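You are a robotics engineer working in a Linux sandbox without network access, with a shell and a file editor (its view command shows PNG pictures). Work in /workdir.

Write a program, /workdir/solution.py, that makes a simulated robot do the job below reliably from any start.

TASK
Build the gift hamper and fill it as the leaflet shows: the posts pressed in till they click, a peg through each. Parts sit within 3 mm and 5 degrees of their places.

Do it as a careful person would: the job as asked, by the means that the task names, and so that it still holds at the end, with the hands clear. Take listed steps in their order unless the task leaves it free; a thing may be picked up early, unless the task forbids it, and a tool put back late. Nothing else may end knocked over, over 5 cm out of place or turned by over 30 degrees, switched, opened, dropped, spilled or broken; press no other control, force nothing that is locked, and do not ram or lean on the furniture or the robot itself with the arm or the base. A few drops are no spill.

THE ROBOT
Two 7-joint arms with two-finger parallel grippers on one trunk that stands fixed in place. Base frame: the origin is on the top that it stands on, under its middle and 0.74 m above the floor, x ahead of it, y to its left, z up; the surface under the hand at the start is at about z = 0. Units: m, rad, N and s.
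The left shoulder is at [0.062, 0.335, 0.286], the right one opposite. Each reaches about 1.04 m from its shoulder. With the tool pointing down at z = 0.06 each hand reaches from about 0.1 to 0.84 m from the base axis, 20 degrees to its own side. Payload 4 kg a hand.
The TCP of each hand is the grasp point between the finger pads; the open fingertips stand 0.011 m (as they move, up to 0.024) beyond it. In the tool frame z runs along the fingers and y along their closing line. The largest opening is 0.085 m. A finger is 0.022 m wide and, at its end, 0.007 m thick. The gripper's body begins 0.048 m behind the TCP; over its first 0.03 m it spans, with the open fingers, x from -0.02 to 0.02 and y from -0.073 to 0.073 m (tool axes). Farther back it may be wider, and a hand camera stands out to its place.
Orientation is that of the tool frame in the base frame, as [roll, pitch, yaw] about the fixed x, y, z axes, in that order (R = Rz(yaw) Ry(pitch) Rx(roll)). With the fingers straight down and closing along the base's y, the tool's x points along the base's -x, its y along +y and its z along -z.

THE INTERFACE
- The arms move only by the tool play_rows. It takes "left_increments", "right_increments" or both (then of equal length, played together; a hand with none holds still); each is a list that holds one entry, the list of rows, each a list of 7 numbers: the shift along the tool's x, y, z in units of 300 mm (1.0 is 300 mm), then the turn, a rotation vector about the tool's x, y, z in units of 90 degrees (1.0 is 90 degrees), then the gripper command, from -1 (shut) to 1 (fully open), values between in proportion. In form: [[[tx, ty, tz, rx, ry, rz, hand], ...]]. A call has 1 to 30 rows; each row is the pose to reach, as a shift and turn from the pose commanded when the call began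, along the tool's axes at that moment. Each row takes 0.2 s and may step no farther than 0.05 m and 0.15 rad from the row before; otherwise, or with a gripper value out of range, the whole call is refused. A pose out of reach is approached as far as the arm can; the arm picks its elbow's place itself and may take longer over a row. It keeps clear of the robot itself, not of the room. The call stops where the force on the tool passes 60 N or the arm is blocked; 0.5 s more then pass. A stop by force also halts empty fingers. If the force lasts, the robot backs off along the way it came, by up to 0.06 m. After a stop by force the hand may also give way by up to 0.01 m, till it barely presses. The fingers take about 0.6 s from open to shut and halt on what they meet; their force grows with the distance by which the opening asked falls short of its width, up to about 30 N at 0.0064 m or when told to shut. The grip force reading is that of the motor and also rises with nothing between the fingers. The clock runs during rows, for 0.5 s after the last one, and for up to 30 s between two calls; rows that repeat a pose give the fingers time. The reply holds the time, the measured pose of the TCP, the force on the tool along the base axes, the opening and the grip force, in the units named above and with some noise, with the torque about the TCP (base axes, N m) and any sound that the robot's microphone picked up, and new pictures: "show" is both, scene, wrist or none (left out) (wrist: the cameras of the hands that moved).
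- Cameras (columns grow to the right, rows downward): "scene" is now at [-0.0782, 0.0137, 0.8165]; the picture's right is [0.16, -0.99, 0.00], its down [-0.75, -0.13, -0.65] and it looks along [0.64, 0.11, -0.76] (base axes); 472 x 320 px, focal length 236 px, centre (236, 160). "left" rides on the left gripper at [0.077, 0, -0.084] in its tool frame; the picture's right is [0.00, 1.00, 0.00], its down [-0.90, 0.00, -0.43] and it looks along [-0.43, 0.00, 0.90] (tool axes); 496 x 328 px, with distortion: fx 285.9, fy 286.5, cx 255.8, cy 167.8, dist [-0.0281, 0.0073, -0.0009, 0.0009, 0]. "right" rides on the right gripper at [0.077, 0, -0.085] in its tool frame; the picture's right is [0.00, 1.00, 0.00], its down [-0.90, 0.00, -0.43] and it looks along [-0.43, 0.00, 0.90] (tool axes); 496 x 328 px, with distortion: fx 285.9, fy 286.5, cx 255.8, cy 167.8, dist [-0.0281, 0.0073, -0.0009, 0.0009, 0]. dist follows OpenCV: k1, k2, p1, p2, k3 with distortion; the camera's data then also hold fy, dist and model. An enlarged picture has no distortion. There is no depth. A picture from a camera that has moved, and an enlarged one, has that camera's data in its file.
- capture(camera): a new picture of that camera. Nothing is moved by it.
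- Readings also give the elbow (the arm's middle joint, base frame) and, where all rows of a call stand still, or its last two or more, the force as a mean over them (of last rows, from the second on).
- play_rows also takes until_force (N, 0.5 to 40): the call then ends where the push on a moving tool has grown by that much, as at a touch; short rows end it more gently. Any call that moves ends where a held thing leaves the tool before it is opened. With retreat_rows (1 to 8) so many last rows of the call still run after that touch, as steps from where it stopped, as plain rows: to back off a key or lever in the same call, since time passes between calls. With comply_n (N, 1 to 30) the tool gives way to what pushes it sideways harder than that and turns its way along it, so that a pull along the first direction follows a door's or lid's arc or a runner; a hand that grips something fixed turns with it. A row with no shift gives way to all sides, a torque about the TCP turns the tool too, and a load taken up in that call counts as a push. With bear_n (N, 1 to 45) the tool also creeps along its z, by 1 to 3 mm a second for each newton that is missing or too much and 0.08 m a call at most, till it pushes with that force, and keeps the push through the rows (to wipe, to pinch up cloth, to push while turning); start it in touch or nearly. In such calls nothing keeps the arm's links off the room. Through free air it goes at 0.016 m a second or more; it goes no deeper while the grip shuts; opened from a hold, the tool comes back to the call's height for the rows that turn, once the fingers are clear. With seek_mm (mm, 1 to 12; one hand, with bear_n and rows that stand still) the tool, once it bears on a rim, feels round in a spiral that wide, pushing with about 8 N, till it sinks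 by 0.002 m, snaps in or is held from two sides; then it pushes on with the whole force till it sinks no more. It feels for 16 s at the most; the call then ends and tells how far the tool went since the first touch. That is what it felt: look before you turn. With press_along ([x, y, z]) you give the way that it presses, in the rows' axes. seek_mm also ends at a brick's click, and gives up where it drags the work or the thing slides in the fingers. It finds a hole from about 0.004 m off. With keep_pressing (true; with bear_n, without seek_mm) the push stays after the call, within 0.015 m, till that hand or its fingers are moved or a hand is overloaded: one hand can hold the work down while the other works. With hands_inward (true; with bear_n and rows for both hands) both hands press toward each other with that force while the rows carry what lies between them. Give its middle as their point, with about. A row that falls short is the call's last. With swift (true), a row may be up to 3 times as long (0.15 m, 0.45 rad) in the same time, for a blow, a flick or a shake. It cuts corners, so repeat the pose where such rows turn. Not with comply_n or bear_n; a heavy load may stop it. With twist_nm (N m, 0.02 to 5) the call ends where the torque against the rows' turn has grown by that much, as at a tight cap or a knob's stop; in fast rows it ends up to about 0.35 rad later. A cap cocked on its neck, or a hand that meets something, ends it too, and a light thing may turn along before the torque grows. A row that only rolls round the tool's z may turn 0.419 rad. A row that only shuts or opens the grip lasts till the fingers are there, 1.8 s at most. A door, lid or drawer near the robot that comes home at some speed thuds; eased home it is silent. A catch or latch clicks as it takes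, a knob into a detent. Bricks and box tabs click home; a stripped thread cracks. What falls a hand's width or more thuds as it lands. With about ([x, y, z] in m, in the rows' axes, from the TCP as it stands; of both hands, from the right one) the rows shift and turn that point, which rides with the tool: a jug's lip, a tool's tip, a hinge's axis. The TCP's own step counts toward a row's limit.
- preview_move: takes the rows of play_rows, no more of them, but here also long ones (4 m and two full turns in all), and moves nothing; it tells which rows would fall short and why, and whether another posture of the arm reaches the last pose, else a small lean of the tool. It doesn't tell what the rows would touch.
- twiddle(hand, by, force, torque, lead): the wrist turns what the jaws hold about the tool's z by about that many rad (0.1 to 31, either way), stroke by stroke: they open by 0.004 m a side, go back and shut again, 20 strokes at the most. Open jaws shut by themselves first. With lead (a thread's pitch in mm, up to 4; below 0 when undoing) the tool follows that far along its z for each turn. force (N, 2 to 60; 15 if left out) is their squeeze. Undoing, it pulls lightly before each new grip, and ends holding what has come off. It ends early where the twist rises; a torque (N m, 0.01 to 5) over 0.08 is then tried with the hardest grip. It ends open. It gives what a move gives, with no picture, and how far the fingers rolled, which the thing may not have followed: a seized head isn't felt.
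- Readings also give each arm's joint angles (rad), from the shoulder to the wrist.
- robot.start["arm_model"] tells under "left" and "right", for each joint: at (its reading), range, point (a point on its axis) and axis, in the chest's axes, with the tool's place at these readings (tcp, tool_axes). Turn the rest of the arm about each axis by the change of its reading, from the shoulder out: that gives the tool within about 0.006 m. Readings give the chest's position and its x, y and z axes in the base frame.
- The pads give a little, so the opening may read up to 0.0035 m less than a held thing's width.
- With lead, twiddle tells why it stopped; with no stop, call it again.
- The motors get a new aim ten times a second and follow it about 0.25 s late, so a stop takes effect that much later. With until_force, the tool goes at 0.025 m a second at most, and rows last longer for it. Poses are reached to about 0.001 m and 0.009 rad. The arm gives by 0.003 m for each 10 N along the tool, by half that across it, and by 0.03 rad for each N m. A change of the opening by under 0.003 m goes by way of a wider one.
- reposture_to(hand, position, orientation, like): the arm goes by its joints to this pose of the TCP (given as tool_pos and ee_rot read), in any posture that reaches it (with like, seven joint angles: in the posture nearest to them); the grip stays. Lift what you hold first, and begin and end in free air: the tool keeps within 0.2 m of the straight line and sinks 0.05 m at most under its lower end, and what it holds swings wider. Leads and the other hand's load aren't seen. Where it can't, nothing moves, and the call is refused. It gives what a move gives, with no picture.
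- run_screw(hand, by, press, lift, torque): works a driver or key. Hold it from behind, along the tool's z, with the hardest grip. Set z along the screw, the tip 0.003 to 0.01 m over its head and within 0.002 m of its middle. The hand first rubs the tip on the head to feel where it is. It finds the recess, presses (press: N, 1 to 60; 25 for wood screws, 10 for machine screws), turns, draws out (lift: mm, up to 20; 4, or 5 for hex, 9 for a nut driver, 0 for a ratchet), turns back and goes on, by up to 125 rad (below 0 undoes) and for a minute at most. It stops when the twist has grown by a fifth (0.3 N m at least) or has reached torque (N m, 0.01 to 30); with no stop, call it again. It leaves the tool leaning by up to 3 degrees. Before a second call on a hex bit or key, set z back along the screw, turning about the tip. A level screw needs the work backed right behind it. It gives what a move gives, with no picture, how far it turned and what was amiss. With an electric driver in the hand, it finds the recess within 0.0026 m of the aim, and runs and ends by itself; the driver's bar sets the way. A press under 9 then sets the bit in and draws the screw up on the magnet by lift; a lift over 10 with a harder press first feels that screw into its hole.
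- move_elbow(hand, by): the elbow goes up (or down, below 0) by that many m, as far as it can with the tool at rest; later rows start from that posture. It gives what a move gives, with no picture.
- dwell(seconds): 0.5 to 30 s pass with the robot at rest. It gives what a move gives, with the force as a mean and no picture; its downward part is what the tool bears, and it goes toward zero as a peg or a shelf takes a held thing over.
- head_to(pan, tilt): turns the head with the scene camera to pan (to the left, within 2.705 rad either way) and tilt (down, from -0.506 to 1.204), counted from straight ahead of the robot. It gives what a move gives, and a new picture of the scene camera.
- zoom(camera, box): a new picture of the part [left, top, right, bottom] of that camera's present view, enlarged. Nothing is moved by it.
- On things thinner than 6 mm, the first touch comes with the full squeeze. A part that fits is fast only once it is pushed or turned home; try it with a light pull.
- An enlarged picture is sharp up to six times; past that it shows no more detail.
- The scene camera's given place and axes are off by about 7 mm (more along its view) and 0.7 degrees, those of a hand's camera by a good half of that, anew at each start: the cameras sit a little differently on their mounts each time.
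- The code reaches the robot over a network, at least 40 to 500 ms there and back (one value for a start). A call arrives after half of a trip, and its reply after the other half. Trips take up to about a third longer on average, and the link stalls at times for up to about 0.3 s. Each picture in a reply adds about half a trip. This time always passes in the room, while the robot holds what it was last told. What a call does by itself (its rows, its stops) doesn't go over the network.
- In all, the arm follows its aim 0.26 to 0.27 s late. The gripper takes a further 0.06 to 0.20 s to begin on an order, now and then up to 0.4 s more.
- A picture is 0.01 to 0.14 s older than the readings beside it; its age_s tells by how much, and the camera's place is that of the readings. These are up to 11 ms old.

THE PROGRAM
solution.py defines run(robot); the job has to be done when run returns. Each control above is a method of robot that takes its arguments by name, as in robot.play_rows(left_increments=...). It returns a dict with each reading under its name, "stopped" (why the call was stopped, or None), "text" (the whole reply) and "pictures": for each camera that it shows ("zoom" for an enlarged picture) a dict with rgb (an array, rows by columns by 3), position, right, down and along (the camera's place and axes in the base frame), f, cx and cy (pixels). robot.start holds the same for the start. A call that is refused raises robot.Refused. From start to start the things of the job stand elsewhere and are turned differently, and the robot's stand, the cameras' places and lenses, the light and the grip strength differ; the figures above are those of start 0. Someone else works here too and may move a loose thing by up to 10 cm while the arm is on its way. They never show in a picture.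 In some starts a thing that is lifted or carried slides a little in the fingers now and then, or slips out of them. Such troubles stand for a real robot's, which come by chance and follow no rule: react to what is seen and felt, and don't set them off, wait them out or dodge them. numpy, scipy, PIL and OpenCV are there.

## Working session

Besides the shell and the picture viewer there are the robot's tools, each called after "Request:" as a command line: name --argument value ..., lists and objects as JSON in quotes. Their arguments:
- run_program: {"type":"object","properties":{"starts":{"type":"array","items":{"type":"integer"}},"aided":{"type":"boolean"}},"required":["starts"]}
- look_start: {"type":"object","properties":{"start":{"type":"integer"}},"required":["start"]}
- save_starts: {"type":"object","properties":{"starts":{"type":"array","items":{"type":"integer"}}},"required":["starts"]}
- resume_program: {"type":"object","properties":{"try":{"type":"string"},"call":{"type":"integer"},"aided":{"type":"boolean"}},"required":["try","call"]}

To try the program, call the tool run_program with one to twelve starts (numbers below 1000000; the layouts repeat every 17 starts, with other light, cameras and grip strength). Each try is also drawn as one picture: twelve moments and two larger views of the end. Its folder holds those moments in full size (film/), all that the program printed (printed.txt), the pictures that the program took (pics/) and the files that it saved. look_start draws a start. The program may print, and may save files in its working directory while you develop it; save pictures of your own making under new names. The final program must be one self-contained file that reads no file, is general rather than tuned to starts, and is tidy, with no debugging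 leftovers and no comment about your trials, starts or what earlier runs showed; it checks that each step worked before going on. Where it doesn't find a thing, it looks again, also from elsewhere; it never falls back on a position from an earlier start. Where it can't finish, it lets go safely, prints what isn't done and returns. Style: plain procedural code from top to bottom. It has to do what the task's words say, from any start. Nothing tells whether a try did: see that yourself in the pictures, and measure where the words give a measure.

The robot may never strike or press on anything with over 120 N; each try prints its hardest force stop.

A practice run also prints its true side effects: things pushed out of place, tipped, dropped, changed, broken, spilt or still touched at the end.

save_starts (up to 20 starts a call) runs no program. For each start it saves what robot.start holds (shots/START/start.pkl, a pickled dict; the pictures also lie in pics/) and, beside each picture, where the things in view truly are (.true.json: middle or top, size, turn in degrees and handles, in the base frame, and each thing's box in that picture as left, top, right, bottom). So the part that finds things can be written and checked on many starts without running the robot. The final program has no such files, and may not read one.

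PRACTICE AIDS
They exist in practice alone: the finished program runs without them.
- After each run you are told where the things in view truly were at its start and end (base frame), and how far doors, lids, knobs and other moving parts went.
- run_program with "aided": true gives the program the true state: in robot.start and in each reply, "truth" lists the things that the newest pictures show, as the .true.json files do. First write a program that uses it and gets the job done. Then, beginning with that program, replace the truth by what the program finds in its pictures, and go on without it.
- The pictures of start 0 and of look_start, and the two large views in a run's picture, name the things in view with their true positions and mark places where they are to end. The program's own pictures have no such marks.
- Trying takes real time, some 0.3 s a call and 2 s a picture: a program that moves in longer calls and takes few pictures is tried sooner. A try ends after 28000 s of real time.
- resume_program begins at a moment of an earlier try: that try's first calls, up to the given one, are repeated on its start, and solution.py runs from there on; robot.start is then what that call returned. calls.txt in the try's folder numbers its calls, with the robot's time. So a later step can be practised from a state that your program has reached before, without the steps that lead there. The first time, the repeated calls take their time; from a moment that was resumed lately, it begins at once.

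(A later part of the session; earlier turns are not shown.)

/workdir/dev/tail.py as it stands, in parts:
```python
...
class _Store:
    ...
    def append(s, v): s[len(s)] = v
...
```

View /workdir/runs/022_start200/film.png

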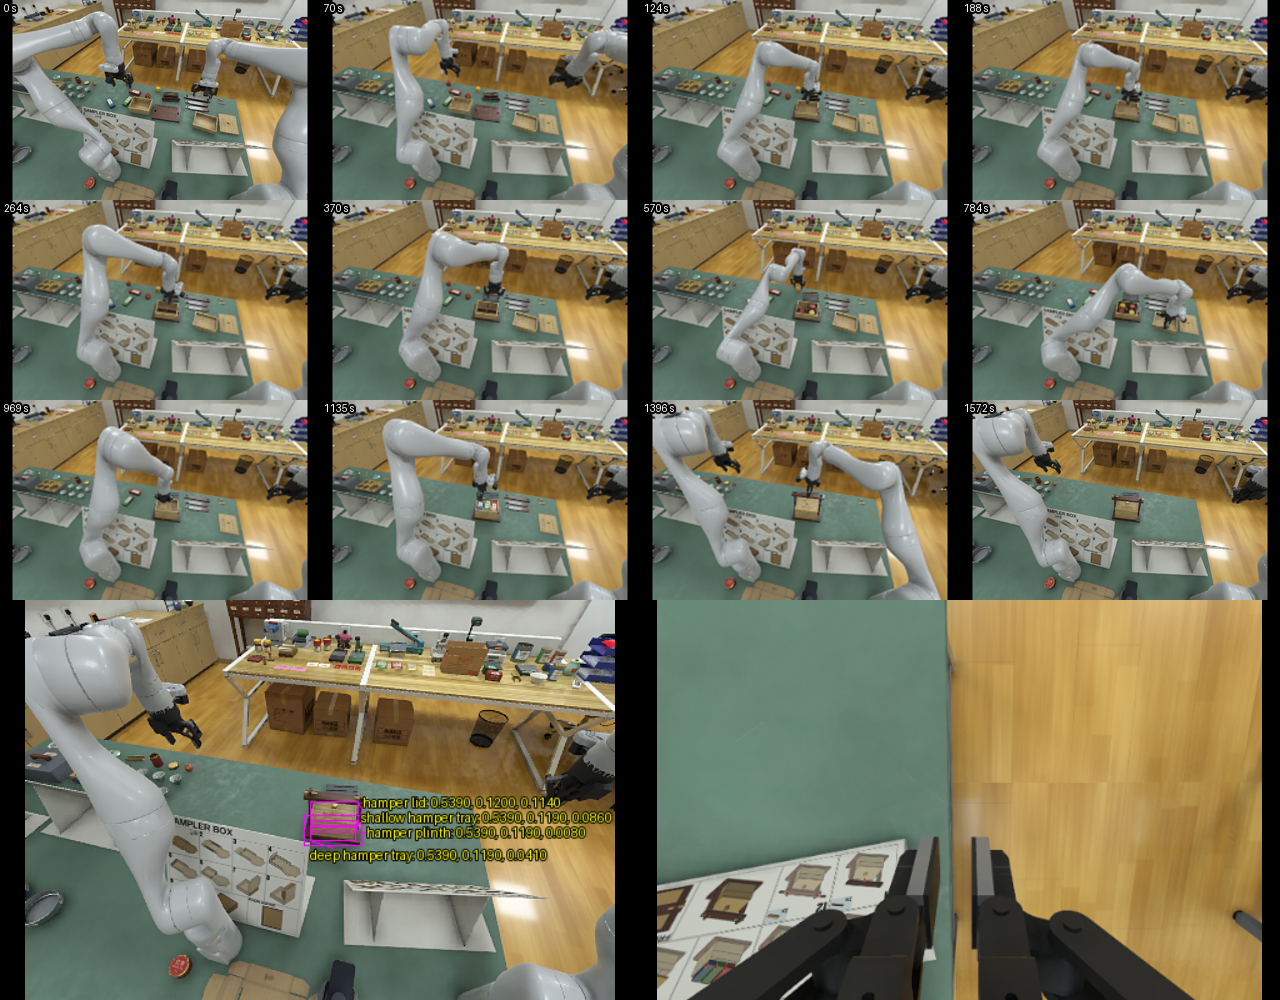

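```bash
cd /workdir; export OMP_NUM_THREADS=1 OPENBLAS_NUM_THREADS=1; cat dev/off.py | head -40; cat dev/tail.py | head -120; grep "snap\|click" runs/022_start200/log.txt | cut -c1-250
```

```text
import pickle,glob,sys,time
for f in sorted(glob.glob('/workdir/src/*.py')): exec(compile(open(f).read(),f,'exec'))
np.set_printoptions(suppress=True,linewidth=200)
NAMES={'hamper plinth':'plinth','deep hamper tray':'deep tray','shallow hamper tray':'shallow tray','long notched divider':'long divider','short notched divider':'short divider','plain divider':'plain divider','small dark honey jar':'dark jar','small pale honey jar':'pale jar','red tea bar':'red bar','green tea bar':'green bar','blue tea bar':'blue bar','hamper lid':'lid','bamboo peg':'peg','hamper handle rail':'rail'}
def truepose(t):
    k=NAMES.get(t['name'],t['name'])
    return k,flat(t['centre'][0],t['centre'][1],t['foot_top_z'][0],np.radians(t['yaw']+(90 if 'bar' in k else 0)))
def oldview(h,pic):
    v=as_view(h,pic)
    if 'dist' in pic:
        lens,plain=(np.array([[pic["f"],0,v['middle'][0]],[0,f,v['middle'][1]],[0,0,1]]) for f in (pic["fy"],pic["f"]))
        v['image']=cv2.undistort(v['image'],lens,np.array(pic["dist"]),None,plain)
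    v['blockers']=blockers(h,v['tool']);return v
def load(s,run='010'):
    D=pickle.load(open(f'/workdir/runs/{run}_start{s}/log.pkl','rb'))
    read_arms(D['start']);take_reply(D['start']);read_cameras(D['start']);STATE['start']=D['start']
    for l in D['log']: l['view']=oldview(l['h'],l['pic'])
    return D['log'],[truepose(t) for t in D['truth']]
def overlay(view,parts,k=2,others=(),col=(255,0,255)):
    im=cv2.resize(np.clip(view['image'],0,255).astype(np.uint8)[...,::-1],None,fx=k,fy=k,interpolation=cv2.INTER_CUBIC)
    for i,(kind,p) in enumerate(parts):
        s=edge_samples(kind,p,view,list(others)+[q for j,q in enumerate(parts) if j!=i])
        for u in s['at']: cv2.circle(im,tuple(np.rint(((u+0.5)*k-0.5)*16).astype(int).tolist()),8,col,-1,cv2.LINE_AA,4)
    return im
import zlib,os
def LOG(run):
    "the log of a run, from stream.pkl or the older log.pkl"
    p=f'/workdir/runs/{run}/'
    if not os.path.exists(p+'stream.pkl'): return pickle.load(open(p+'log.pkl','rb'))
    class Lazy(dict):
        def __getitem__(s,k): return pickle.loads(zlib.decompress(dict.__getitem__(s,k if k>=0 else len(s)+k)))
        def all(s): return [s[k] for k in s]
    D={k:Lazy() for k in ("fits","views","snap","calls","hunts","choices")};f=open(p+'stream.pkl','rb')
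    while True:
        try: name,key,z=pickle.load(f)
        except Exception: break
        if name=='state': D['state']=pickle.loads(zlib.decompress(z))
        else: D[name][key]=z
    if 'state' not in D: D['state']=pickle.loads(D['snap'][max(D['snap'])][1])
    return D


# ================= development instrumentation
import pickle, traceback, time as _time
np.set_printoptions(suppress=True, linewidth=220)
_LOG = open("log.txt", "w"); _FITS = []; _N = [0]; _VIEWS = {}; _SNAP = {}; _CALLS = []; _HUNTS = []
def L(*a): print(*a, file=_LOG, flush=True)
def V6(d): return f"{(d[:3,3]*1000).round(2)} {(turn_of(d)*1000).round(1)}"
import zlib
_STREAM = open("stream.pkl", "wb")
def _out(name, key, value): _STREAM.write(pickle.dumps((name, key, zlib.compress(pickle.dumps(value), 1)))); _STREAM.flush()
class _Store:
    def __init__(s, name): s.name = name; s.keys = set()
    def __len__(s): return len(s.keys)
    def __setitem__(s, k, v): s.keys.add(k); _out(s.name, k, v)
    def append(s, v): s[len(s)] = v
    def setdefault(s, k, v):
        if k not in s.keys: s[k] = v
_FITS, _VIEWS, _SNAP, _CALLS, _HUNTS, _CHOICES = map(_Store, ("fits", "views", "snap", "calls", "hunts", "choices"))
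def _light():
    d = {k: v for k, v in STATE.items() if k != "reply"}
    for h in HANDS: d[h] = {**d[h], "whole view": {**d[h]["whole view"], "image": np.zeros((*d[h]["whole view"]["image"].shape[:2], 1), np.uint8)}}
    return d
def _state(): return pickle.dumps(_light())
class _Proxy:
    def __init__(s, r): s.r = r; s.start = r.start; s.Refused = r.Refused
    def __getattr__(s, name):
        def f(**k):
            h = k.get("hand") or k.get("camera") or ("left" if "left_increments" in k else "right")
            try: r = getattr(s.r, name)(**k)
            except s.r.Refused as e:
                L("   REFUSED", name, e); raise
            _N[0] += 1
            if name in ("zoom", "capture"): L(f"   #{_N[0]} {name} {h} {k.get('box')}"); return r
            rows = k.get(h + "_increments", [[]])[0]
            extra = [l for l in r["text"].split("\n") if l and not l.startswith(("left_", "right_", "chest", "head", "time", "left joints", "right joints"))]
            extra = [l.replace("the force on the tool changed by as much as was asked; the commanded pose now lies on the row's line, as far along as the tool got", "UF") for l in extra]
            _CALLS.append((name, k, {a: b for a, b in r.items() if a not in ("pictures", "text")}))
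            opts = {a: (np.round(b, 2).tolist()) for a, b in k.items() if "incre" not in a and a not in ("hand", "like", "position", "orientation", "show")}
            if h in HANDS:
              L(f"   #{_N[0]} t={r['time']:.0f} {h[0]} {'n='+str(len(rows)) if rows else name}", opts or "", (np.array(r[h+'_tool_pos'])*1000).round(1), "F", r[h+"_force"], "T", r[h+"_ft_torque"], f"o={r[h+'_opening']*1000:.1f}/{r[h+'_grasp_force']:.0f} j3={r[h+'_joint angles'][2]:.2f}", *extra)
            return r
        return f
_look = look
def look(robot, hand, *things):
    v = _look(robot, hand, *things); v["n"] = _N[0]
    _VIEWS[v["n"]] = {k: (x.astype(np.uint8) if k == "image" else x) for k, x in v.items()}
    return v
_fit = fit; _QUIET = [0]
def fit(kind, place, views, spread, others=(), frame=None):
    p, su = _fit(kind, place, views, spread, others, frame)
    if not _QUIET[0] and "n" in views[0]:
        cm = colour_match(kind, p, views[0], list(others)) if "colour" in SHAPES[kind] else 1
        L(f"  fit[{len(_FITS)}] {kind} v{[v['n'] for v in views]} su={su:.2f} col={cm:.2f} d={V6(inverse(place) @ p)} at {(p[:3,3]*1000).round(1)}")
        _FITS.append(dict(kind=kind, start=place, pose=p, views=[v["n"] for v in views], blockers=[v["blockers"] for v in views], others=list(others), spread=spread, frame=frame, shape=SHAPES[kind] if kind == "hamper" else None))
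    return p, su
def _quiet(f):
    def g(*a, **k):
        _QUIET[0] += 1
        try: return f(*a, **k)
        finally: _QUIET[0] -= 1
    return g
detect, detect_dividers, fit_mounts, seat_camera, judge, find_hamper = map(_quiet, (detect, detect_dividers, fit_mounts, seat_camera, judge, find_hamper))
def _traced(f):
    def g(*a, **k):
        L(" >", f.__name__, *[x["kind"] for x in a if isinstance(x, dict) and "kind" in x],
          *[f"{x['hand']} cost={x['cost']:.1f} open={x['opening']*1000:.0f} grasp={V6(x['pose'])}" for x in a if isinstance(x, dict) and "aim" in x], f"cpu {_time.process_time():.0f}")
        try: return f(*a, **k)
        except Setback as e:
            L(" ! SETBACK in", f.__name__, e); raise
    return g
for _n in ("take", "seat_part", "set_down", "let_go", "survey", "recover", "enter", "push_home", "aim_at_seat", "press_down", "centre_bar", "centre_peg", "press_on", "take_off", "put_aside", "choose", "overview", "click_home", "withdraw",
           "ease_in", "hunt", "hand_over", "thread", "square_up", "turn_upright", "look_round"):
    if _n in globals(): globals()[_n] = _traced(globals()[_n])
_line_up = line_up
def line_up(robot, hand, target, *a):
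    _line_up(robot, hand, target, *a)
    L("  lined up", V6(inverse(target) @ tool(hand)))
_sight_seated = sight_seated
def sight_seated(robot, part, job):
    v = _sight_seated(robot, part, job)
    L(f" SEATED {part['kind']} miss={miss_of(part, job)*1000:.1f}", V6(inverse(seat_of(job)) @ part["pose"]))
    return v
_add = add_to_hamper
def add_to_hamper(part, job, views):
    _add(part, job, views)
    L(" PLAY", *[V6(p["play"]) for p in built("deep tray", "shallow tray", "lid")])
_sight_load = sight_load
def sight_load(robot, hand):
    b = STATE[hand]["in hand"]; v = _sight_load(robot, hand)
    L(f" LOAD moved {apart(b, STATE[hand]['in hand'])[0]*1000:.1f}mm {apart(b, STATE[hand]['in hand'])[1]*1000:.0f}mrad", V6(inverse(b) @ STATE[hand]["in hand"])); return v
_locate = locate
def locate(kind, views, region, known, hints):
    p, m = _locate(kind, views, region, known, hints)
    L(f" LOCATE[{len(_HUNTS)}] {kind} v{[v['n'] for v in views]} merit={m:.3f} middle {(middle_of(kind, p)*1000).round(1)} z-row {p[2,:3].round(2)}")
    _HUNTS.append(dict(kind=kind, views=[(v["n"], v["tool"]) for v in views], region=region, known=known, hints=hints, pose=p, merit=m, state=_state()))
    return p, m
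_survey = survey
def survey(robot, lookouts):
    L("  missing before", [p["kind"] for p in STATE["parts"] if p["pose"] is None])
    _survey(robot, lookouts)
    L("  missing after", [p["kind"] for p in STATE["parts"] if p["pose"] is None])
_choose = choose
def choose(robot, job):
    _CHOICES.append((_N[0], job, _state())); return _choose(robot, job)
_do_step = do_step
def do_step(robot, job):
    n = [j is job for j in ALL_STEPS].index(True)
    L(f"STEP {n} {job['kind']} call {_N[0]} cpu {_time.process_time():.0f}")
    _SNAP.setdefault(n, (_N[0], _state()))
    return _do_step(robot, job)
ALL_STEPS = list(STEPS)
_run = run
def run(robot):
    robot = _Proxy(robot)
    try:
        dev_run(robot) if "dev_run" in globals() else _run(robot)
    except Exception:
        L(traceback.format_exc()); print(traceback.format_exc()[-100:])
    import resource; L("END call", _N[0], "cpu", _time.process_time(), "peak MB", resource.getrusage(resource.RUSAGE_SELF).ru_maxrss // 1024)
   #757 t=1259 l n=3 {'bear_n': 8, 'press_along': [0.7, 0.0, 0.72], 'seek_mm': 2} [544.7  49.7 155.7] F [-1.1, -0.3, 0.1] T [0.02, -0.04, 0.02] o=33.9/40 j3=0.18 the left tool went since the first touch: [0.0005, 0.0014, -0.0009] heard: snap stopped 
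 > click_home post post cpu 136
   #801 t=1332 l n=10 {'until_force': 28} [529.  227.3 125.5] F [-1.1, 1.9, 21.9] T [-0.2, 0.24, -0.01] o=34.2/40 j3=0.04 heard: snap
 > click_home post post cpu 142
```

```bash
cd /workdir; export OMP_NUM_THREADS=1 OPENBLAS_NUM_THREADS=1; cat > dev/ends.py <<'E'
# a sheet with the last close-ups of each run, from its pics/ folder
import sys,glob,cv2,numpy as np
tiles=[]
for run in sys.argv[1:]:
    f=sorted(glob.glob(f'/workdir/runs/{run}/pics/*_zoom.png'),key=lambda p:int(p.split('/')[-1].split('_')[0]))
    for p in (f[-3],f[-1]):
        im=cv2.resize(cv2.imread(p),(480,320));cv2.putText(im,run[-3:],(5,22),0,0.7,(0,255,255),2);tiles.append(im)
while len(tiles)%4: tiles.append(tiles[0]*0)
cv2.imwrite('/workdir/pics/a.png',np.vstack([np.hstack(tiles[i:i+4]) for i in range(0,len(tiles),4)]))
E
python3 dev/ends.py 022_start20{0,1,2,3,4,6,7,8,9}; for r in 200 201 202 203 204 206 207 208 209; do echo "== $r snaps $(grep -c 'heard: snap' runs/022_start$r/log.txt)"; grep "SEATED \(post\|rail\|peg\)" runs/022_start$r/log.txt | cut -c1-45 | sed 's/ SEATED //' | tr '\n' ';'; echo; done
```

```text
== 200 snaps 2
post miss=0.4 [0.23 0.35 0.36] [16.3 ;post miss=0.4 [ 0.39 -0.14 -0.13] [-6;rail miss=0.8 [ 0.62 -0.53 -0.38] [-0;peg miss=0.4 [-0.34 -0.1  -0.11] [-0.;peg miss=0.4 [-0.07  0.34 -0.11] [ 0.;
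== 201 snaps 2
post miss=1.1 [-0.14 -0.87  0.69] [-7;post miss=1.1 [ 0.05 -0.81 -0.77] [-1;rail miss=0.7 [-0.52 -0.45  0.26] [-0;peg miss=1.1 [-1.14  0.06 -0.54] [ 0.;peg miss=0.9 [ 0.59  0.69 -0.11] [-0.;
== 202 snaps 2
post miss=0.3 [ 0.29 -0.24  0.24] [-8;post miss=0.6 [ 0.55 -0.09 -0.16] [-8;rail miss=0.8 [-0.66  0.51 -0.24] [-0;peg miss=2.9 [ 2.85 -0.23 -0.35] [  0;peg miss=0.2 [-0.2   0.08 -0.12] [  0;peg miss=0.7 [0.67 0.13 0.09] [-0.2  ;
== 203 snaps 2
post miss=0.5 [ 0.47 -0.33 -0.36] [-5;post miss=0.3 [ 0.26 -0.11 -0.15] [ 0;rail miss=0.6 [-0.04 -0.64  0.18] [-0;peg miss=0.1 [ 0.05 -0.06 -0.63] [-0.;peg miss=1.5 [1.24 0.87 0.07] [-0.3  ;
== 204 snaps 2
post miss=0.4 [ 0.29 -0.24  0.17] [17;post miss=0.6 [ 0.45 -0.47 -0.47] [-6;rail miss=0.3 [0.33 0.09 0.09] [-0.  ;peg miss=1.6 [-1.6  -0.39 -0.23] [0.1;peg miss=0.4 [0.24 0.36 0.04] [-0.1 -;
== 206 snaps 2
post miss=0.3 [ 0.28 -0.   -0.29] [1.;post miss=0.4 [ 0.04  0.22 -0.22] [-9;rail miss=0.7 [-0.36 -0.57 -0.38] [ 0;peg miss=1.9 [ 1.83  0.28 -0.11] [-0.;peg miss=1.0 [ 0.62  0.81 -0.05] [-0.;peg miss=0.5 [0.45 0.03 0.01] [-0.1  ;
== 207 snaps 2
post miss=0.4 [ 0.41  0.24 -0.12] [ 8;post miss=0.4 [ 0.41 -0.26 -0.17] [-5;rail miss=0.7 [ 0.53 -0.41 -0.33] [-0;peg miss=0.7 [-0.67  0.07 -0.23] [-0.;peg miss=0.5 [-0.25 -0.38 -0.01] [-0.;
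== 208 snaps 2
post miss=0.4 [-0.09 -0.24  0.32] [-6;post miss=0.3 [ 0.04 -0.33 -0.19] [-2;rail miss=0.8 [-0.77  0.12 -0.09] [0.;peg miss=1.2 [ 1.21 -0.02 -0.48] [ 0.;peg miss=0.1 [ 0.06 -0.11 -0.25] [ 0.;
== 209 snaps 2
post miss=0.2 [ 0.11  0.04 -0.14] [-5;post miss=0.5 [ 0.26  0.49 -0.2 ] [-2;rail miss=0.9 [-0.55 -0.67 -0.43] [-0;peg miss=1.5 [ 1.54  0.07 -0.58] [-0.;peg miss=0.7 [0.33 0.6  0.05] [ 0.1  ;
```

View /workdir/pics/a.png

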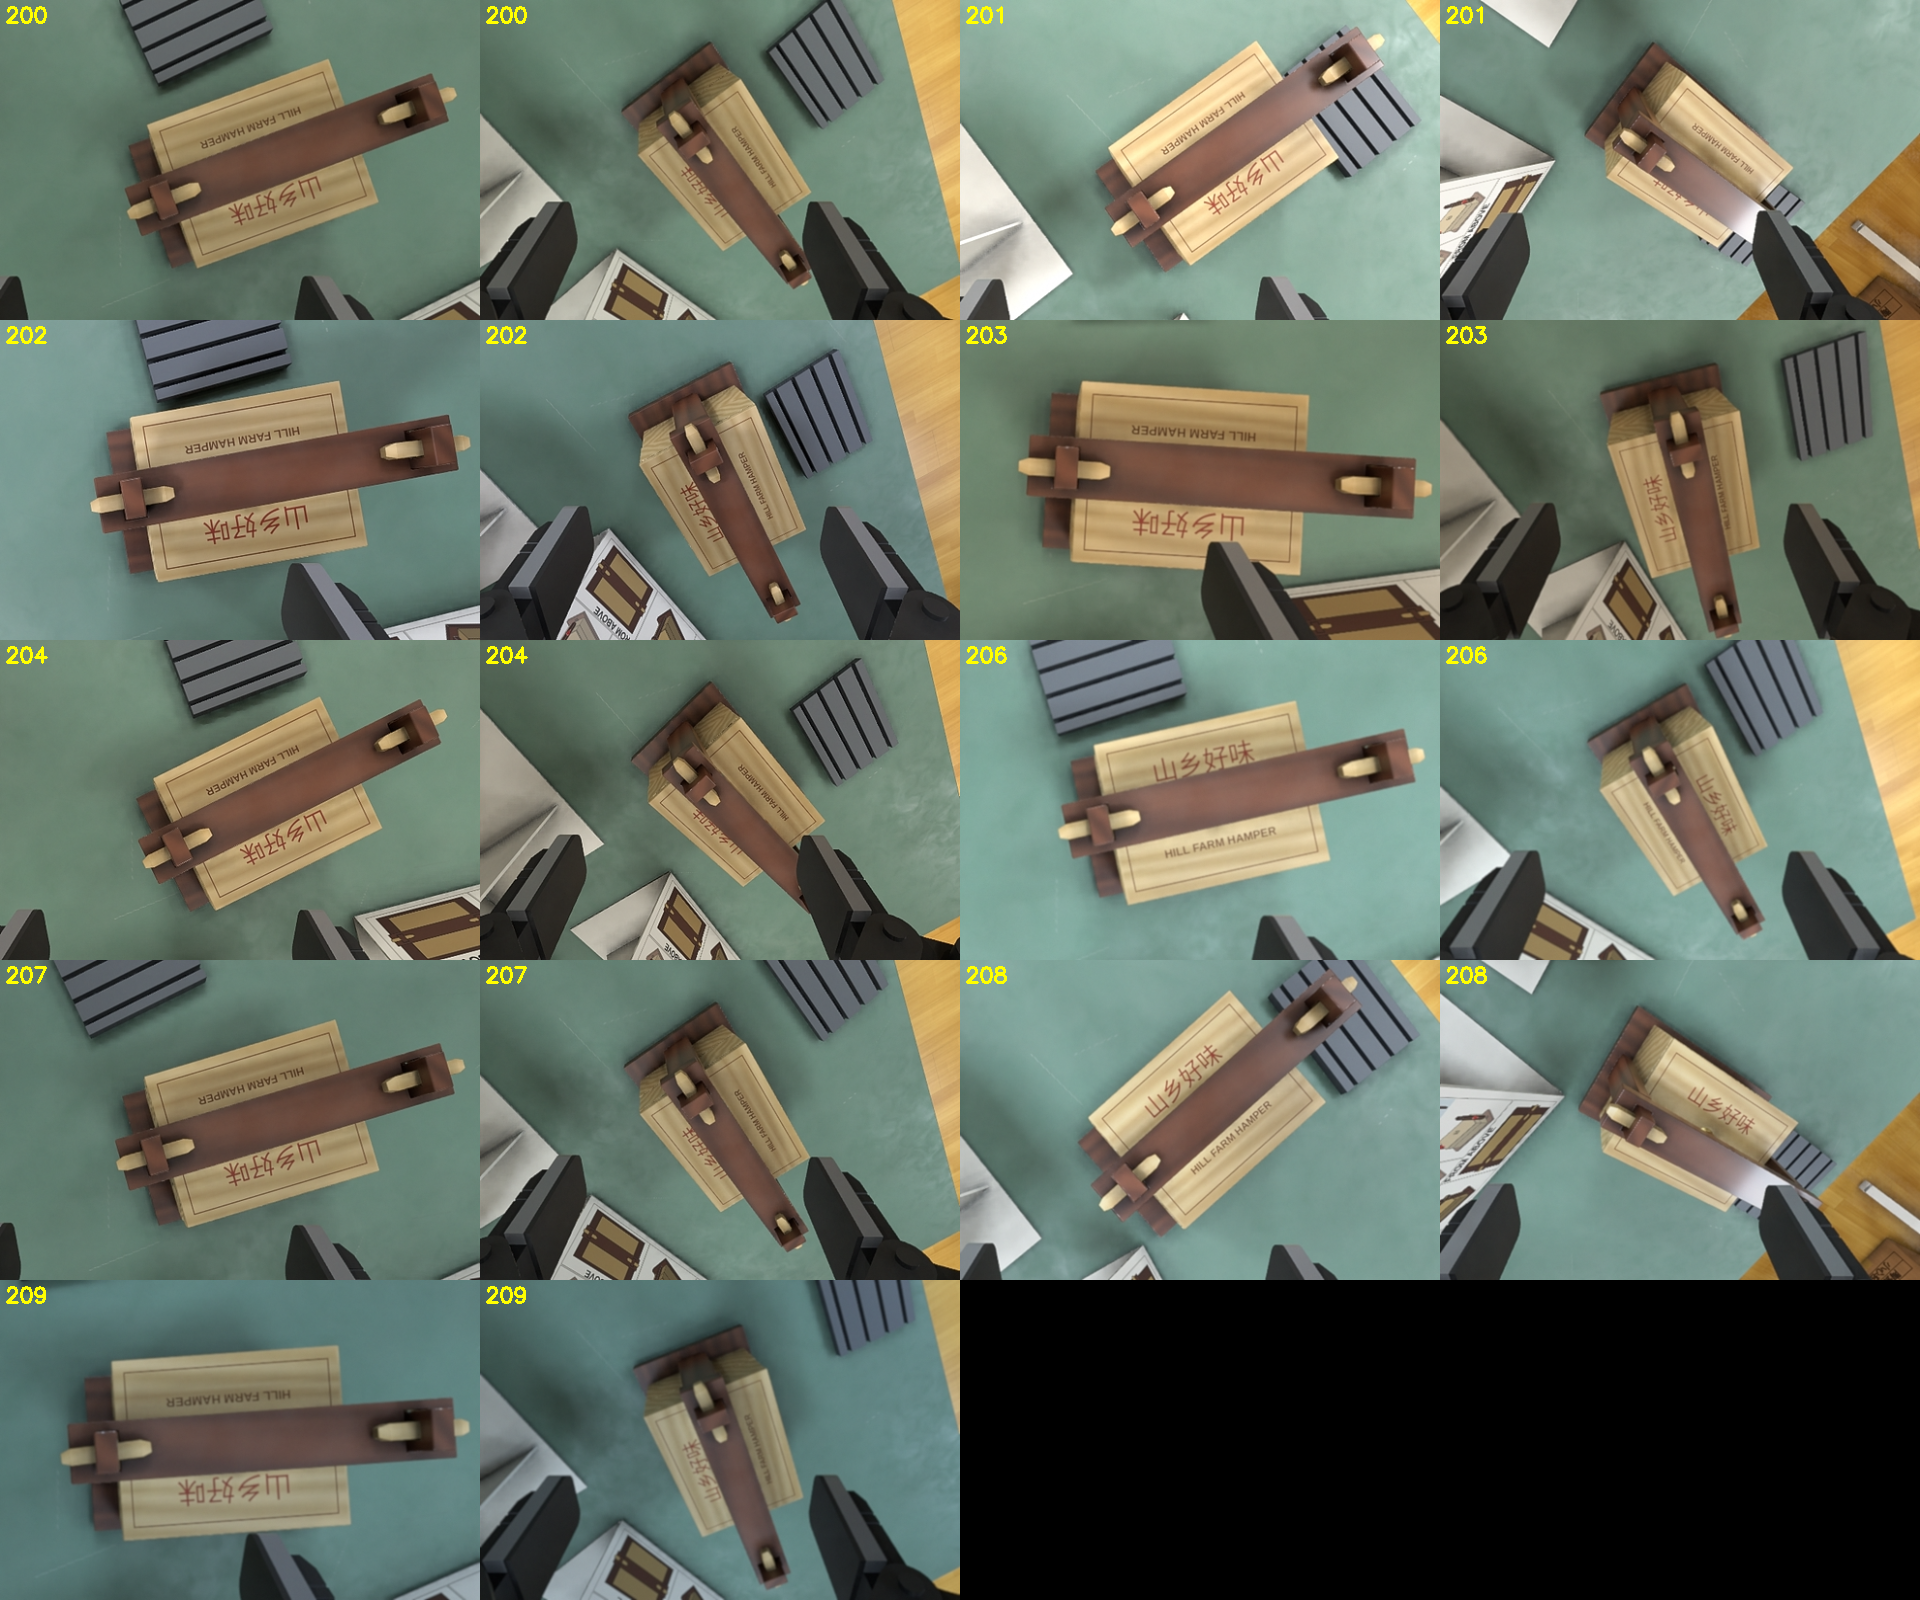

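```bash
cd /workdir; cat runs/022_start201/printed.txt; awk '/^STEP 1 /{p=1} /^STEP 2 /{p=0} p' runs/022_start201/log.txt | grep -v "^   #\|lined up\|hamper v\|missing" | cut -c1-170 | head -120
```

```text
Setback with the deep tray: the deep tray slipped out of the fingers.
Setback with the long divider: the long divider slipped out of the fingers.
Setback with the long divider: the fingers did not close on the long divider.
Setback with the long divider: the fingers did not close on the long divider.
The hamper is built and filled.
STEP 1 long divider call 103 cpu 61
 > choose long divider cpu 61
 > overview cpu 61
 > take long divider left cost=0.0 open=13 grasp=[ 0.  0. 39.] [   0.  3141.6    0. ] cpu 61
  fit[41] long divider v[108] su=0.91 col=0.90 d=[-1.12  0.18  0.  ] [-0.   0.  -1.3] at [655.   96.2   5. ]
  fit[42] long divider v[110] su=0.92 col=0.92 d=[ 0.28 -0.1   0.  ] [0.  0.  0.9] at [654.9  95.9   5. ]
  fit[43] long divider v[116] su=0.91 col=0.88 d=[0.48 0.25 0.23] [3.8 0.8 0. ] at [654.6  95.8  65.8]
  fit[44] long divider v[116] su=0.91 col=0.88 d=[0.52 0.36 0.76] [9.3 0.  1.3] at [654.8  95.8  66.3]
  fit[45] long divider v[116] su=0.91 col=0.88 d=[0.39 0.36 1.03] [8.8 0.2 1. ] at [654.8  95.9  66.6]
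 LOAD moved 0.6mm 4mrad [0.48 0.25 0.23] [3.8 0.8 0. ]
 > seat_part long divider cpu 62
 > aim_at_seat long divider cpu 62
 ! SETBACK in aim_at_seat the long divider slipped out of the fingers
 ! SETBACK in seat_part the long divider slipped out of the fingers
 > recover cpu 62
 > survey cpu 62
 > hunt long divider cpu 64
 LOCATE[2] long divider v[121, 123, 127, 129] merit=0.214 middle [519.3 130.5  47.4] z-row [-0.34  0.93 -0.15]
 > look_round cpu 75
  fit[50] long divider v[131, 134, 137, 139] su=0.27 col=0.42 d=[ 1.2  -3.02 -0.1 ] [-7.5 -2.9 -1.8] at [509.8 131.  114. ]
 LOCATE[3] long divider v[131, 134, 137, 139] merit=0.528 middle [518.6 130.3  47.8] z-row [ 0.32 -0.94 -0.14]
  fit[51] long divider v[131, 134, 137, 139] su=0.84 col=0.93 d=[ 0.34 -0.05 -0.07] [22.1  6.1  1.2] at [522.7 116.   50.1]
STEP 1 long divider call 139 cpu 87
 > choose long divider cpu 87
 > overview cpu 93
 > take long divider left cost=2.1 open=18 grasp=[ 0.  0. 39.] [   0.  3141.6    0. ] cpu 93
 > take long divider right cost=1.9 open=44 grasp=[-65.    22.45  15.  ] [    0.   2221.4 -2221.4] cpu 93
  fit[53] long divider v[146] su=0.88 col=0.91 d=[ 1.51  0.18 -0.77] [ 1.4 -2.2 -4.1] at [521.4 114.8  49.9]
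  fit[54] long divider v[148] su=0.91 col=0.93 d=[ 0.02 -0.48 -0.39] [-4.1  1.4 -4.7] at [521.7 114.4  49.5]
 ! SETBACK in take the fingers did not close on the long divider
 ! SETBACK in take the fingers did not close on the long divider
 > recover cpu 93
 > survey cpu 93
 > hunt long divider cpu 95
 LOCATE[4] long divider v[158, 160, 163, 165, 167] merit=0.273 middle [519.9 127.9  48.7] z-row [ 0.33 -0.94  0.06]
 > look_round cpu 107
  fit[59] long divider v[169, 171, 174, 176] su=0.83 col=0.84 d=[-0.47 -0.96 -1.39] [-53.5 -26.2  -4.2] at [522.8 113.2  48.9]
STEP 1 long divider call 176 cpu 108
 > choose long divider cpu 108
 > overview cpu 114
 > take long divider left cost=2.4 open=18 grasp=[ 0.  0. 39.] [   0.  3141.6    0. ] cpu 114
 > take long divider right cost=2.3 open=44 grasp=[-65.    22.45  15.  ] [    0.   2221.4 -2221.4] cpu 114
  fit[61] long divider v[183] su=0.89 col=0.93 d=[ 1.05  1.12 -1.07] [ 8.1 -3.3 -6. ] at [521.7 111.9  49.7]
  fit[62] long divider v[185] su=0.91 col=0.92 d=[ 0.53 -0.58 -0.09] [-4.3 -0.1  2.9] at [521.5 111.7  48.9]
 ! SETBACK in take the fingers did not close on the long divider
 ! SETBACK in take the fingers did not close on the long divider
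 > recover cpu 115
 > survey cpu 115
 > hunt long divider cpu 117
 LOCATE[5] long divider v[194, 196, 199, 201] merit=0.223 middle [521.8 129.1  47.5] z-row [ 0.39 -0.92  0.04]
 > look_round cpu 127
  fit[67] long divider v[203, 205, 208, 210] su=0.83 col=0.83 d=[-2.08 -0.98  1.79] [-40.9   7.4   2. ] at [523.3 114.   48.6]
STEP 1 long divider call 210 cpu 128
 > choose long divider cpu 128
 > overview cpu 134
 > take long divider right cost=2.5 open=18 grasp=[ 0.  0. 39.] [   0.  3141.6    0. ] cpu 134
 > take long divider left cost=2.5 open=44 grasp=[ 83.73 -16.82  15.  ] [-1485.5  -602.6   602.6] cpu 134
  fit[69] long divider v[219] su=0.89 col=0.80 d=[ 0.    0.36 -0.07] [10.4  0.6 -0.2] at [523.4 113.9  48.3]
  fit[70] long divider v[221] su=0.85 col=0.54 d=[-0.47  0.04 -0.12] [ 3.1 -1.   0.7] at [523.  113.7  48.1]
  fit[71] long divider v[226] su=0.60 col=0.83 d=[-0.15 -0.73  0.  ] [-0.4  0.1  5.6] at [522.4 111.4 107.5]
  fit[72] long divider v[226] su=0.62 col=0.83 d=[ 0.51 -1.06 -0.  ] [-0.8  0.   0.2] at [522.9 111.6 108. ]
  fit[73] long divider v[226] su=0.67 col=0.82 d=[ 0.72 -1.18 -0.01] [-1.3 -0.   1.6] at [523.  111.6 108.2]
 LOAD moved 0.7mm 6mrad [-0.15 -0.73  0.  ] [-0.4  0.1  5.6]
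 > hand_over long divider right cost=2.5 open=18 grasp=[ 0.  0. 39.] [   0.  3141.6    0. ] cpu 134
  fit[74] long divider v[229] su=0.65 col=0.61 d=[-0.27 -0.9   0.01] [-0.6  0.1  4.3] at [ 603.3 -110.6  117.5]
  fit[75] long divider v[229] su=0.57 col=0.61 d=[ 0.83 -1.01 -0.  ] [-0.4  0.   0.3] at [ 602.7 -109.9  118.1]
  fit[76] long divider v[229] su=0.67 col=0.61 d=[ 1.59 -1.24 -0.01] [-1.2 -0.1  1.9] at [ 602.3 -109.4  118.5]
 LOAD moved 0.2mm 1mrad [-0.12 -0.17  0.  ] [-0.2  0.  -1.2]
  fit[77] long divider v[232] su=0.92 col=0.73 d=[-0.18  2.59  1.82] [ 0.3  3.7 -5.9] at [ 601.4 -113.2  117.6]
  fit[78] long divider v[234] su=0.87 col=0.74 d=[-0.29 -0.57  0.25] [-10.2   2.7  -0.1] at [ 602.  -113.2  117.9]
  fit[79] long divider v[242] su=0.90 col=0.82 d=[-0.16 -0.17 -0.03] [-3.3 -0.2 -0.2] at [ 600.3 -113.6  117.8]
  fit[80] long divider v[242] su=0.92 col=0.82 d=[-0.56 -0.2   0.23] [-6.3 -0.   0.3] at [ 600.6 -114.   117.8]
  fit[81] long divider v[242] su=0.92 col=0.82 d=[-0.55 -0.2   0.21] [-6.3 -0.   0.3] at [ 600.6 -114.   117.8]
 LOAD moved 0.2mm 3mrad [-0.16 -0.17 -0.03] [-3.3 -0.2 -0.2]
 > seat_part long divider cpu 135
 > aim_at_seat long divider cpu 135
  fit[82] long divider v[246] su=0.92 col=0.81 d=[-0.38 -0.13  0.05] [-1.9  0.3  0.9] at [509.1 126.9 115.1]
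  fit[83] long divider v[246] su=0.93 col=0.81 d=[-0.6  -0.15  0.5 ] [-3.9  0.   1.2] at [509.3 126.9 115.5]
  fit[84] long divider v[246] su=0.93 col=0.81 d=[-0.62 -0.14  0.7 ] [-4.1  0.1  1.2] at [509.4 126.9 115.7]
 LOAD moved 0.2mm 2mrad [-0.22  0.03  0.08] [1.4 0.5 1.1]
  fit[85] long divider v[248] su=0.92 col=0.79 d=[-0.37 -0.12  0.05] [-2.   0.3  1.1] at [510.  126.4  81.8]
  fit[86] long divider v[248] su=0.93 col=0.79 d=[-0.58 -0.12  0.5 ] [-4.1  0.   1.7] at [510.2 126.4  82.2]
  fit[87] long divider v[248] su=0.93 col=0.79 d=[-0.59 -0.12  0.74] [-4.2  0.1  1.8] at [510.2 126.4  82.5]
 LOAD moved 0.0mm 0mrad [0.01 0.01 0.  ] [-0.1 -0.   0.2]
  fit[89] deep tray v[214, 246, 248] su=0.95 col=0.80 d=[ 0.05 -0.02 -0.01] [-0.2  0.3 -1. ] at [510.8 135.6  11. ]
 > thread long divider cpu 136
 > square_up long divider cpu 136
 > push_home long divider cpu 136
 > let_go cpu 136
 > look_round cpu 136
  fit[94] long divider v[276, 278, 281] su=0.87 col=0.83 d=[ 0.22 -0.19  0.31] [-0.4 -0.2 -1.8] at [510.5 136.3  20.1]
  fit[95] long divider v[276, 278, 281] su=0.88 col=0.83 d=[ 0.26 -0.28 -1.49] [-4.7 -1.7 -1.8] at [510.5 136.4  20.3]
  fit[96] long divider v[276, 278, 281] su=0.88 col=0.83 d=[ 0.27 -0.3  -1.5 ] [-5.3 -1.8 -1.8] at [510.5 136.4  20.3]
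  fit[97] long divider v[278, 281, 276] su=0.88 col=0.51 d=[ 0.23 -0.3  -1.51] [-5.3 -1.1 -1.9] at [510.5 136.4  20.3]
  fit[98] long divider v[278, 281, 276] su=0.88 col=0.51 d=[ 0.24 -0.28 -1.49] [-4.7 -1.7 -1.7] at [510.5 136.4  20.3]
  fit[99] long divider v[281, 276, 278] su=0.89 col=0.58 d=[ 0.26 -0.32 -1.55] [-6.8 -2.8 -1.6] at [510.5 136.4  20.2]
  fit[100] long divider v[281, 276, 278] su=0.88 col=0.58 d=[ 0.26 -0.33 -1.53] [-6.4 -2.1 -1.6] at [510.5 136.4  20.3]
 SEATED long divider miss=0.3 [ 0.22 -0.19  0.31] [-0.4 -0.2 -1.8]
  fit[101] plinth v[276, 278, 281] su=0.91 col=0.42 d=[-0.01  0.13 -0.  ] [-0.   0.   2.4] at [510.  136.7  -0.2]
  fit[102] deep tray v[276, 278, 281] su=0.94 col=0.89 d=[ 0.   -0.02 -0.  ] [ 0. -0. -1.] at [510.8 136.1  10.8]
 PLAY [-0.75  0.49  0.  ] [ 0.   0.  -3.1]
```

```bash
cd /workdir; cat runs/022_start200/printed.txt; grep -n "^STEP" runs/022_start200/log.txt | head -12; awk '/^STEP 3 /{p=1} /^STEP 4 /{p=0} p' runs/022_start200/log.txt | grep -v "lined up\|hamper v\|missing\|zoom" | cut -c1-150 | sed -n 1,95p
```

```text
Setback with the pale jar: the pale jar does not sit in its place.
The hamper is built and filled.
32:STEP 0 deep tray call 31 cpu 34
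188:STEP 1 long divider call 107 cpu 40
276:STEP 2 short divider call 149 cpu 44
380:STEP 3 pale jar call 201 cpu 48
461:STEP 4 dark jar call 238 cpu 52
537:STEP 5 dark jar call 270 cpu 56
648:STEP 6 pale jar call 323 cpu 63
752:STEP 6 pale jar call 374 cpu 77
874:STEP 7 shallow tray call 438 cpu 96
984:STEP 8 plain divider call 488 cpu 102
1075:STEP 9 plain divider call 531 cpu 107
1184:STEP 10 red bar call 587 cpu 111
STEP 3 pale jar call 201 cpu 48
 > choose pale jar cpu 48
 > overview cpu 49
   #202 t=368 l n=6  [538.8  81.6 199. ] F [-0.3, -0.7, 0.0] T [0.02, 0.04, 0.02] o=85.3/0 j3=0.06
 > take pale jar left cost=1.0 open=54 grasp=[ 0.    0.   54.39] [ 2221.4 -2221.4     0. ] cpu 49
   #204 t=370 l n=1  [538.8  81.7 198.8] F [0.0, -0.3, 0.6] T [-0.01, 0.01, -0.04] o=54.4/0 j3=0.06
   #205 t=374 l n=17  [402.8 519.7 119.5] F [0.7, -0.4, -0.8] T [0.03, -0.03, -0.01] o=54.4/0 j3=0.06
  fit[104] pale jar v[206] su=0.73 col=0.99 d=[-0.34  0.41  0.  ] [-0. -0.  0.] at [403.  521.5   0. ]
   #207 t=376 l n=4  [404.6 523.7  71.5] F [-0.4, 0.1, 1.3] T [0.03, 0.02, -0.02] o=54.4/0 j3=0.06
  fit[105] pale jar v[208] su=0.75 col=0.99 d=[-0.37  0.12  0.  ] [-0. -0.  0.] at [402.9 521.1   0. ]
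   #209 t=377 l n=2  [402.2 523.3  75.7] F [-0.2, 1.3, 0.2] T [0.02, -0.01, -0.02] o=54.4/0 j3=0.06
   #210 t=378 l n=2  [402.9 520.1  74.5] F [0.0, 0.1, -1.0] T [0.0, 0.01, -0.01] o=54.4/0 j3=0.05
   #211 t=379 l n=2  [403.  521.2  74.6] F [-1.0, 0.2, 0.1] T [-0.01, 0.0, -0.03] o=54.4/0 j3=0.05
   #212 t=380 l n=7 {'until_force': 5} [402.5 521.2  53.7] F [-0.3, 0.6, -0.6] T [-0.01, -0.01, 0.02] o=54.4/0 j3=0.05
   #213 t=382 l n=1  [402.6 521.3  54.1] F [-1.4, -0.1, -0.2] T [-0.03, -0.04, 0.01] o=40.1/40 j3=0.05
   #214 t=384 l n=7  [402.4 521.4 112.3] F [0.0, 0.6, -1.8] T [0.02, 0.02, -0.02] o=40.1/40 j3=0.09
  fit[106] pale jar v[215] su=0.81 col=0.99 d=[ 0.15 -0.57 -0.45] [-1.1 -0.8  0. ] at [402.7 520.1  58.3]
  fit[107] pale jar v[215] su=0.81 col=0.99 d=[ 0.21 -0.53 -0.74] [-7.1 -2.8  0. ] at [402.7 520.2  58. ]
  fit[108] pale jar v[215] su=0.82 col=0.99 d=[ 0.21 -0.53 -0.78] [-7.9 -2.8  0. ] at [402.7 520.2  58. ]
 LOAD moved 0.7mm 1mrad [ 0.15 -0.57 -0.45] [-1.1 -0.8  0. ]
 > seat_part pale jar cpu 49
 > aim_at_seat pale jar cpu 49
   #216 t=387 l n=9  [520.2 332.9 150. ] F [0.5, -0.4, -1.5] T [0.0, 0.03, -0.02] o=40.1/40 j3=0.07
   #217 t=389 l n=9  [513.1  78.2 158.9] F [0.2, 0.3, -0.5] T [0.0, 0.0, -0.01] o=40.1/41 j3=0.06
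  fit[109] pale jar v[218] su=0.78 col=0.21 d=[ 0.13 -0.67 -0.3 ] [-2.  -0.7  0. ] at [513.6  76.9 104.8]
  fit[110] pale jar v[218] su=0.79 col=0.21 d=[ 0.19 -0.79 -0.44] [-9.9 -2.6  0. ] at [513.7  77.  104.7]
  fit[111] pale jar v[218] su=0.78 col=0.21 d=[ 0.19 -0.8  -0.46] [-10.8  -2.6   0. ] at [513.7  77.  104.6]
 LOAD moved 0.2mm 1mrad [-0.02 -0.1   0.15] [-0.9  0.1  0. ]
   #219 t=390 l n=3  [513.1  80.4 129.9] F [-0.3, -0.5, -0.4] T [0.03, 0.0, 0.01] o=40.1/40 j3=0.06
  fit[112] pale jar v[220] su=0.78 col=0.23 d=[ 0.14 -0.61 -0.34] [-1.8 -0.8  0. ] at [513.6  79.8  75.7]
  fit[113] pale jar v[220] su=0.79 col=0.23 d=[ 0.19 -0.67 -0.52] [-8.4 -2.4  0. ] at [513.6  79.9  75.5]
  fit[114] pale jar v[220] su=0.79 col=0.23 d=[ 0.19 -0.68 -0.55] [-9.1 -2.5  0. ] at [513.7  79.9  75.5]
 LOAD moved 0.1mm 0mrad [ 0.01  0.06 -0.04] [ 0.2 -0.1  0. ]
  fit[116] deep tray v[203, 218, 220] su=0.94 col=0.87 d=[-0.02 -0.    0.03] [-0.1  0.1 -0.1] at [539.7 118.1  11.4]
   #221 t=392 l n=2  [512.3  78.3 126.9] F [-0.7, -0.2, -0.6] T [-0.03, -0.01, -0.02] o=40.1/41 j3=0.06
   #222 t=393 l n=2  [512.1  78.4 126.1] F [-0.4, -0.9, -1.3] T [0.02, 0.02, -0.02] o=40.1/40 j3=0.06
   #223 t=394 l n=2  [514.   78.1 126.5] F [-0.3, 0.3, -1.2] T [-0.02, 0.02, 0.01] o=40.1/41 j3=0.06
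   #224 t=395 l n=2  [514.1  78.1 126.7] F [-0.1, -0.4, -0.6] T [0.03, -0.01, 0.01] o=40.1/40 j3=0.06
   #225 t=396 l n=2  [513.   77.4 126.3] F [0.0, -1.1, -1.4] T [0.01, -0.02, -0.01] o=40.1/40 j3=0.06
 > enter pale jar cpu 50
   #226 t=398 l n=6 {'until_force': 3} [512.6  77.7 121.1] F [-0.2, -0.1, -0.3] T [0.03, 0.0, 0.03] o=40.1/41 j3=0.06
 > push_home pale jar cpu 50
   #227 t=403 l n=24 {'until_force': 6} [512.6  78.4  74.3] F [-0.5, 0.6, -0.4] T [-0.03, 0.0, 0.0] o=40.1/40 j3=0.05
 > let_go cpu 50
   #228 t=404 l n=1  [512.6  78.4  74.3] F [-0.3, 0.4, 0.0] T [0.01, -0.02, -0.01] o=43.7/0 j3=0.05
   #229 t=406 l n=5  [511.8  77.9 136.1] F [0.0, 0.4, 0.3] T [0.03, 0.0, 0.02] o=43.7/0 j3=0.06
 > look_round cpu 50
   #230 t=409 l n=10  [500.9  69.2 157.9] F [0.0, 0.3, -1.3] T [0.02, 0.02, 0.0] o=43.7/0 j3=-0.22
   #231 t=411 l n=9  [488.7  61.1 179.1] F [-0.1, -0.1, 0.1] T [0.01, 0.0, -0.01] o=43.7/0 j3=-0.45
   #232 t=412 l n=1  [489.   61.  179.1] F [-0.7, -0.8, 0.6] T [-0.03, 0.03, -0.02] o=85.4/0 j3=-0.45
   #234 t=416 l n=13  [503.9  87.3 177.8] F [-0.4, -0.8, 0.0] T [0.02, -0.01, -0.03] o=85.4/0 j3=-0.09
   #235 t=419 l n=12  [516.4 107.9 178. ] F [0.2, 0.4, 0.1] T [0.01, 0.0, -0.03] o=85.4/0 j3=0.21
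   #237 t=422 l n=13  [524.9  72.6 179.9] F [-0.4, 0.1, -0.7] T [-0.02, -0.01, 0.0] o=85.4/0 j3=-0.11
  fit[121] pale jar v[233, 236, 238] su=0.84 col=0.99 d=[-0.19  0.97 -0.16] [-0.1  0.2 -0. ] at [512.9  76.   19.6]
  fit[122] pale jar v[233, 236, 238] su=0.83 col=0.99 d=[-0.31  0.85 -2.29] [-4.2  3.9  0. ] at [513.1  75.9  19.5]
  fit[123] pale jar v[233, 236, 238] su=0.84 col=0.99 d=[-0.31  0.88 -2.29] [-3.5  3.8 -0. ] at [513.1  75.9  19.5]
  fit[124] pale jar v[236, 238, 233] su=0.84 col=0.99 d=[-0.31  0.85 -2.29] [-4.1  3.7  0. ] at [513.1  75.9  19.5]
  fit[125] pale jar v[236, 238, 233] su=0.84 col=0.99 d=[-0.31  0.87 -2.29] [-3.5  3.8 -0. ] at [513.1  75.9  19.5]
  fit[126] pale jar v[238, 233, 236] su=0.84 col=0.99 d=[-0.31  0.85 -2.29] [-4.3  3.8  0. ] at [513.1  75.9  19.5]
  fit[127] pale jar v[238, 233, 236] su=0.70 col=0.99 d=[ 0.48  2.5  -2.2 ] [ 32.6 -13.9  -0. ] at [511.4  76.5  19.6]
 SEATED pale jar miss=1.0 [-0.19  0.97 -0.16] [-0.1  0.2 -0. ]
  fit[128] plinth v[233, 236, 238] su=0.86 col=0.91 d=[0.05 0.03 0.  ] [-0. -0. -0.] at [538.4 116.5  -0.2]
  fit[129] deep tray v[233, 236, 238] su=0.96 col=0.88 d=[-0.01 -0.   -0.  ] [-0.  0.  0.] at [539.3 115.9  10.8]
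 PLAY [-0.63 -0.8   0.  ] [ 0.   0.  -0.2]
```

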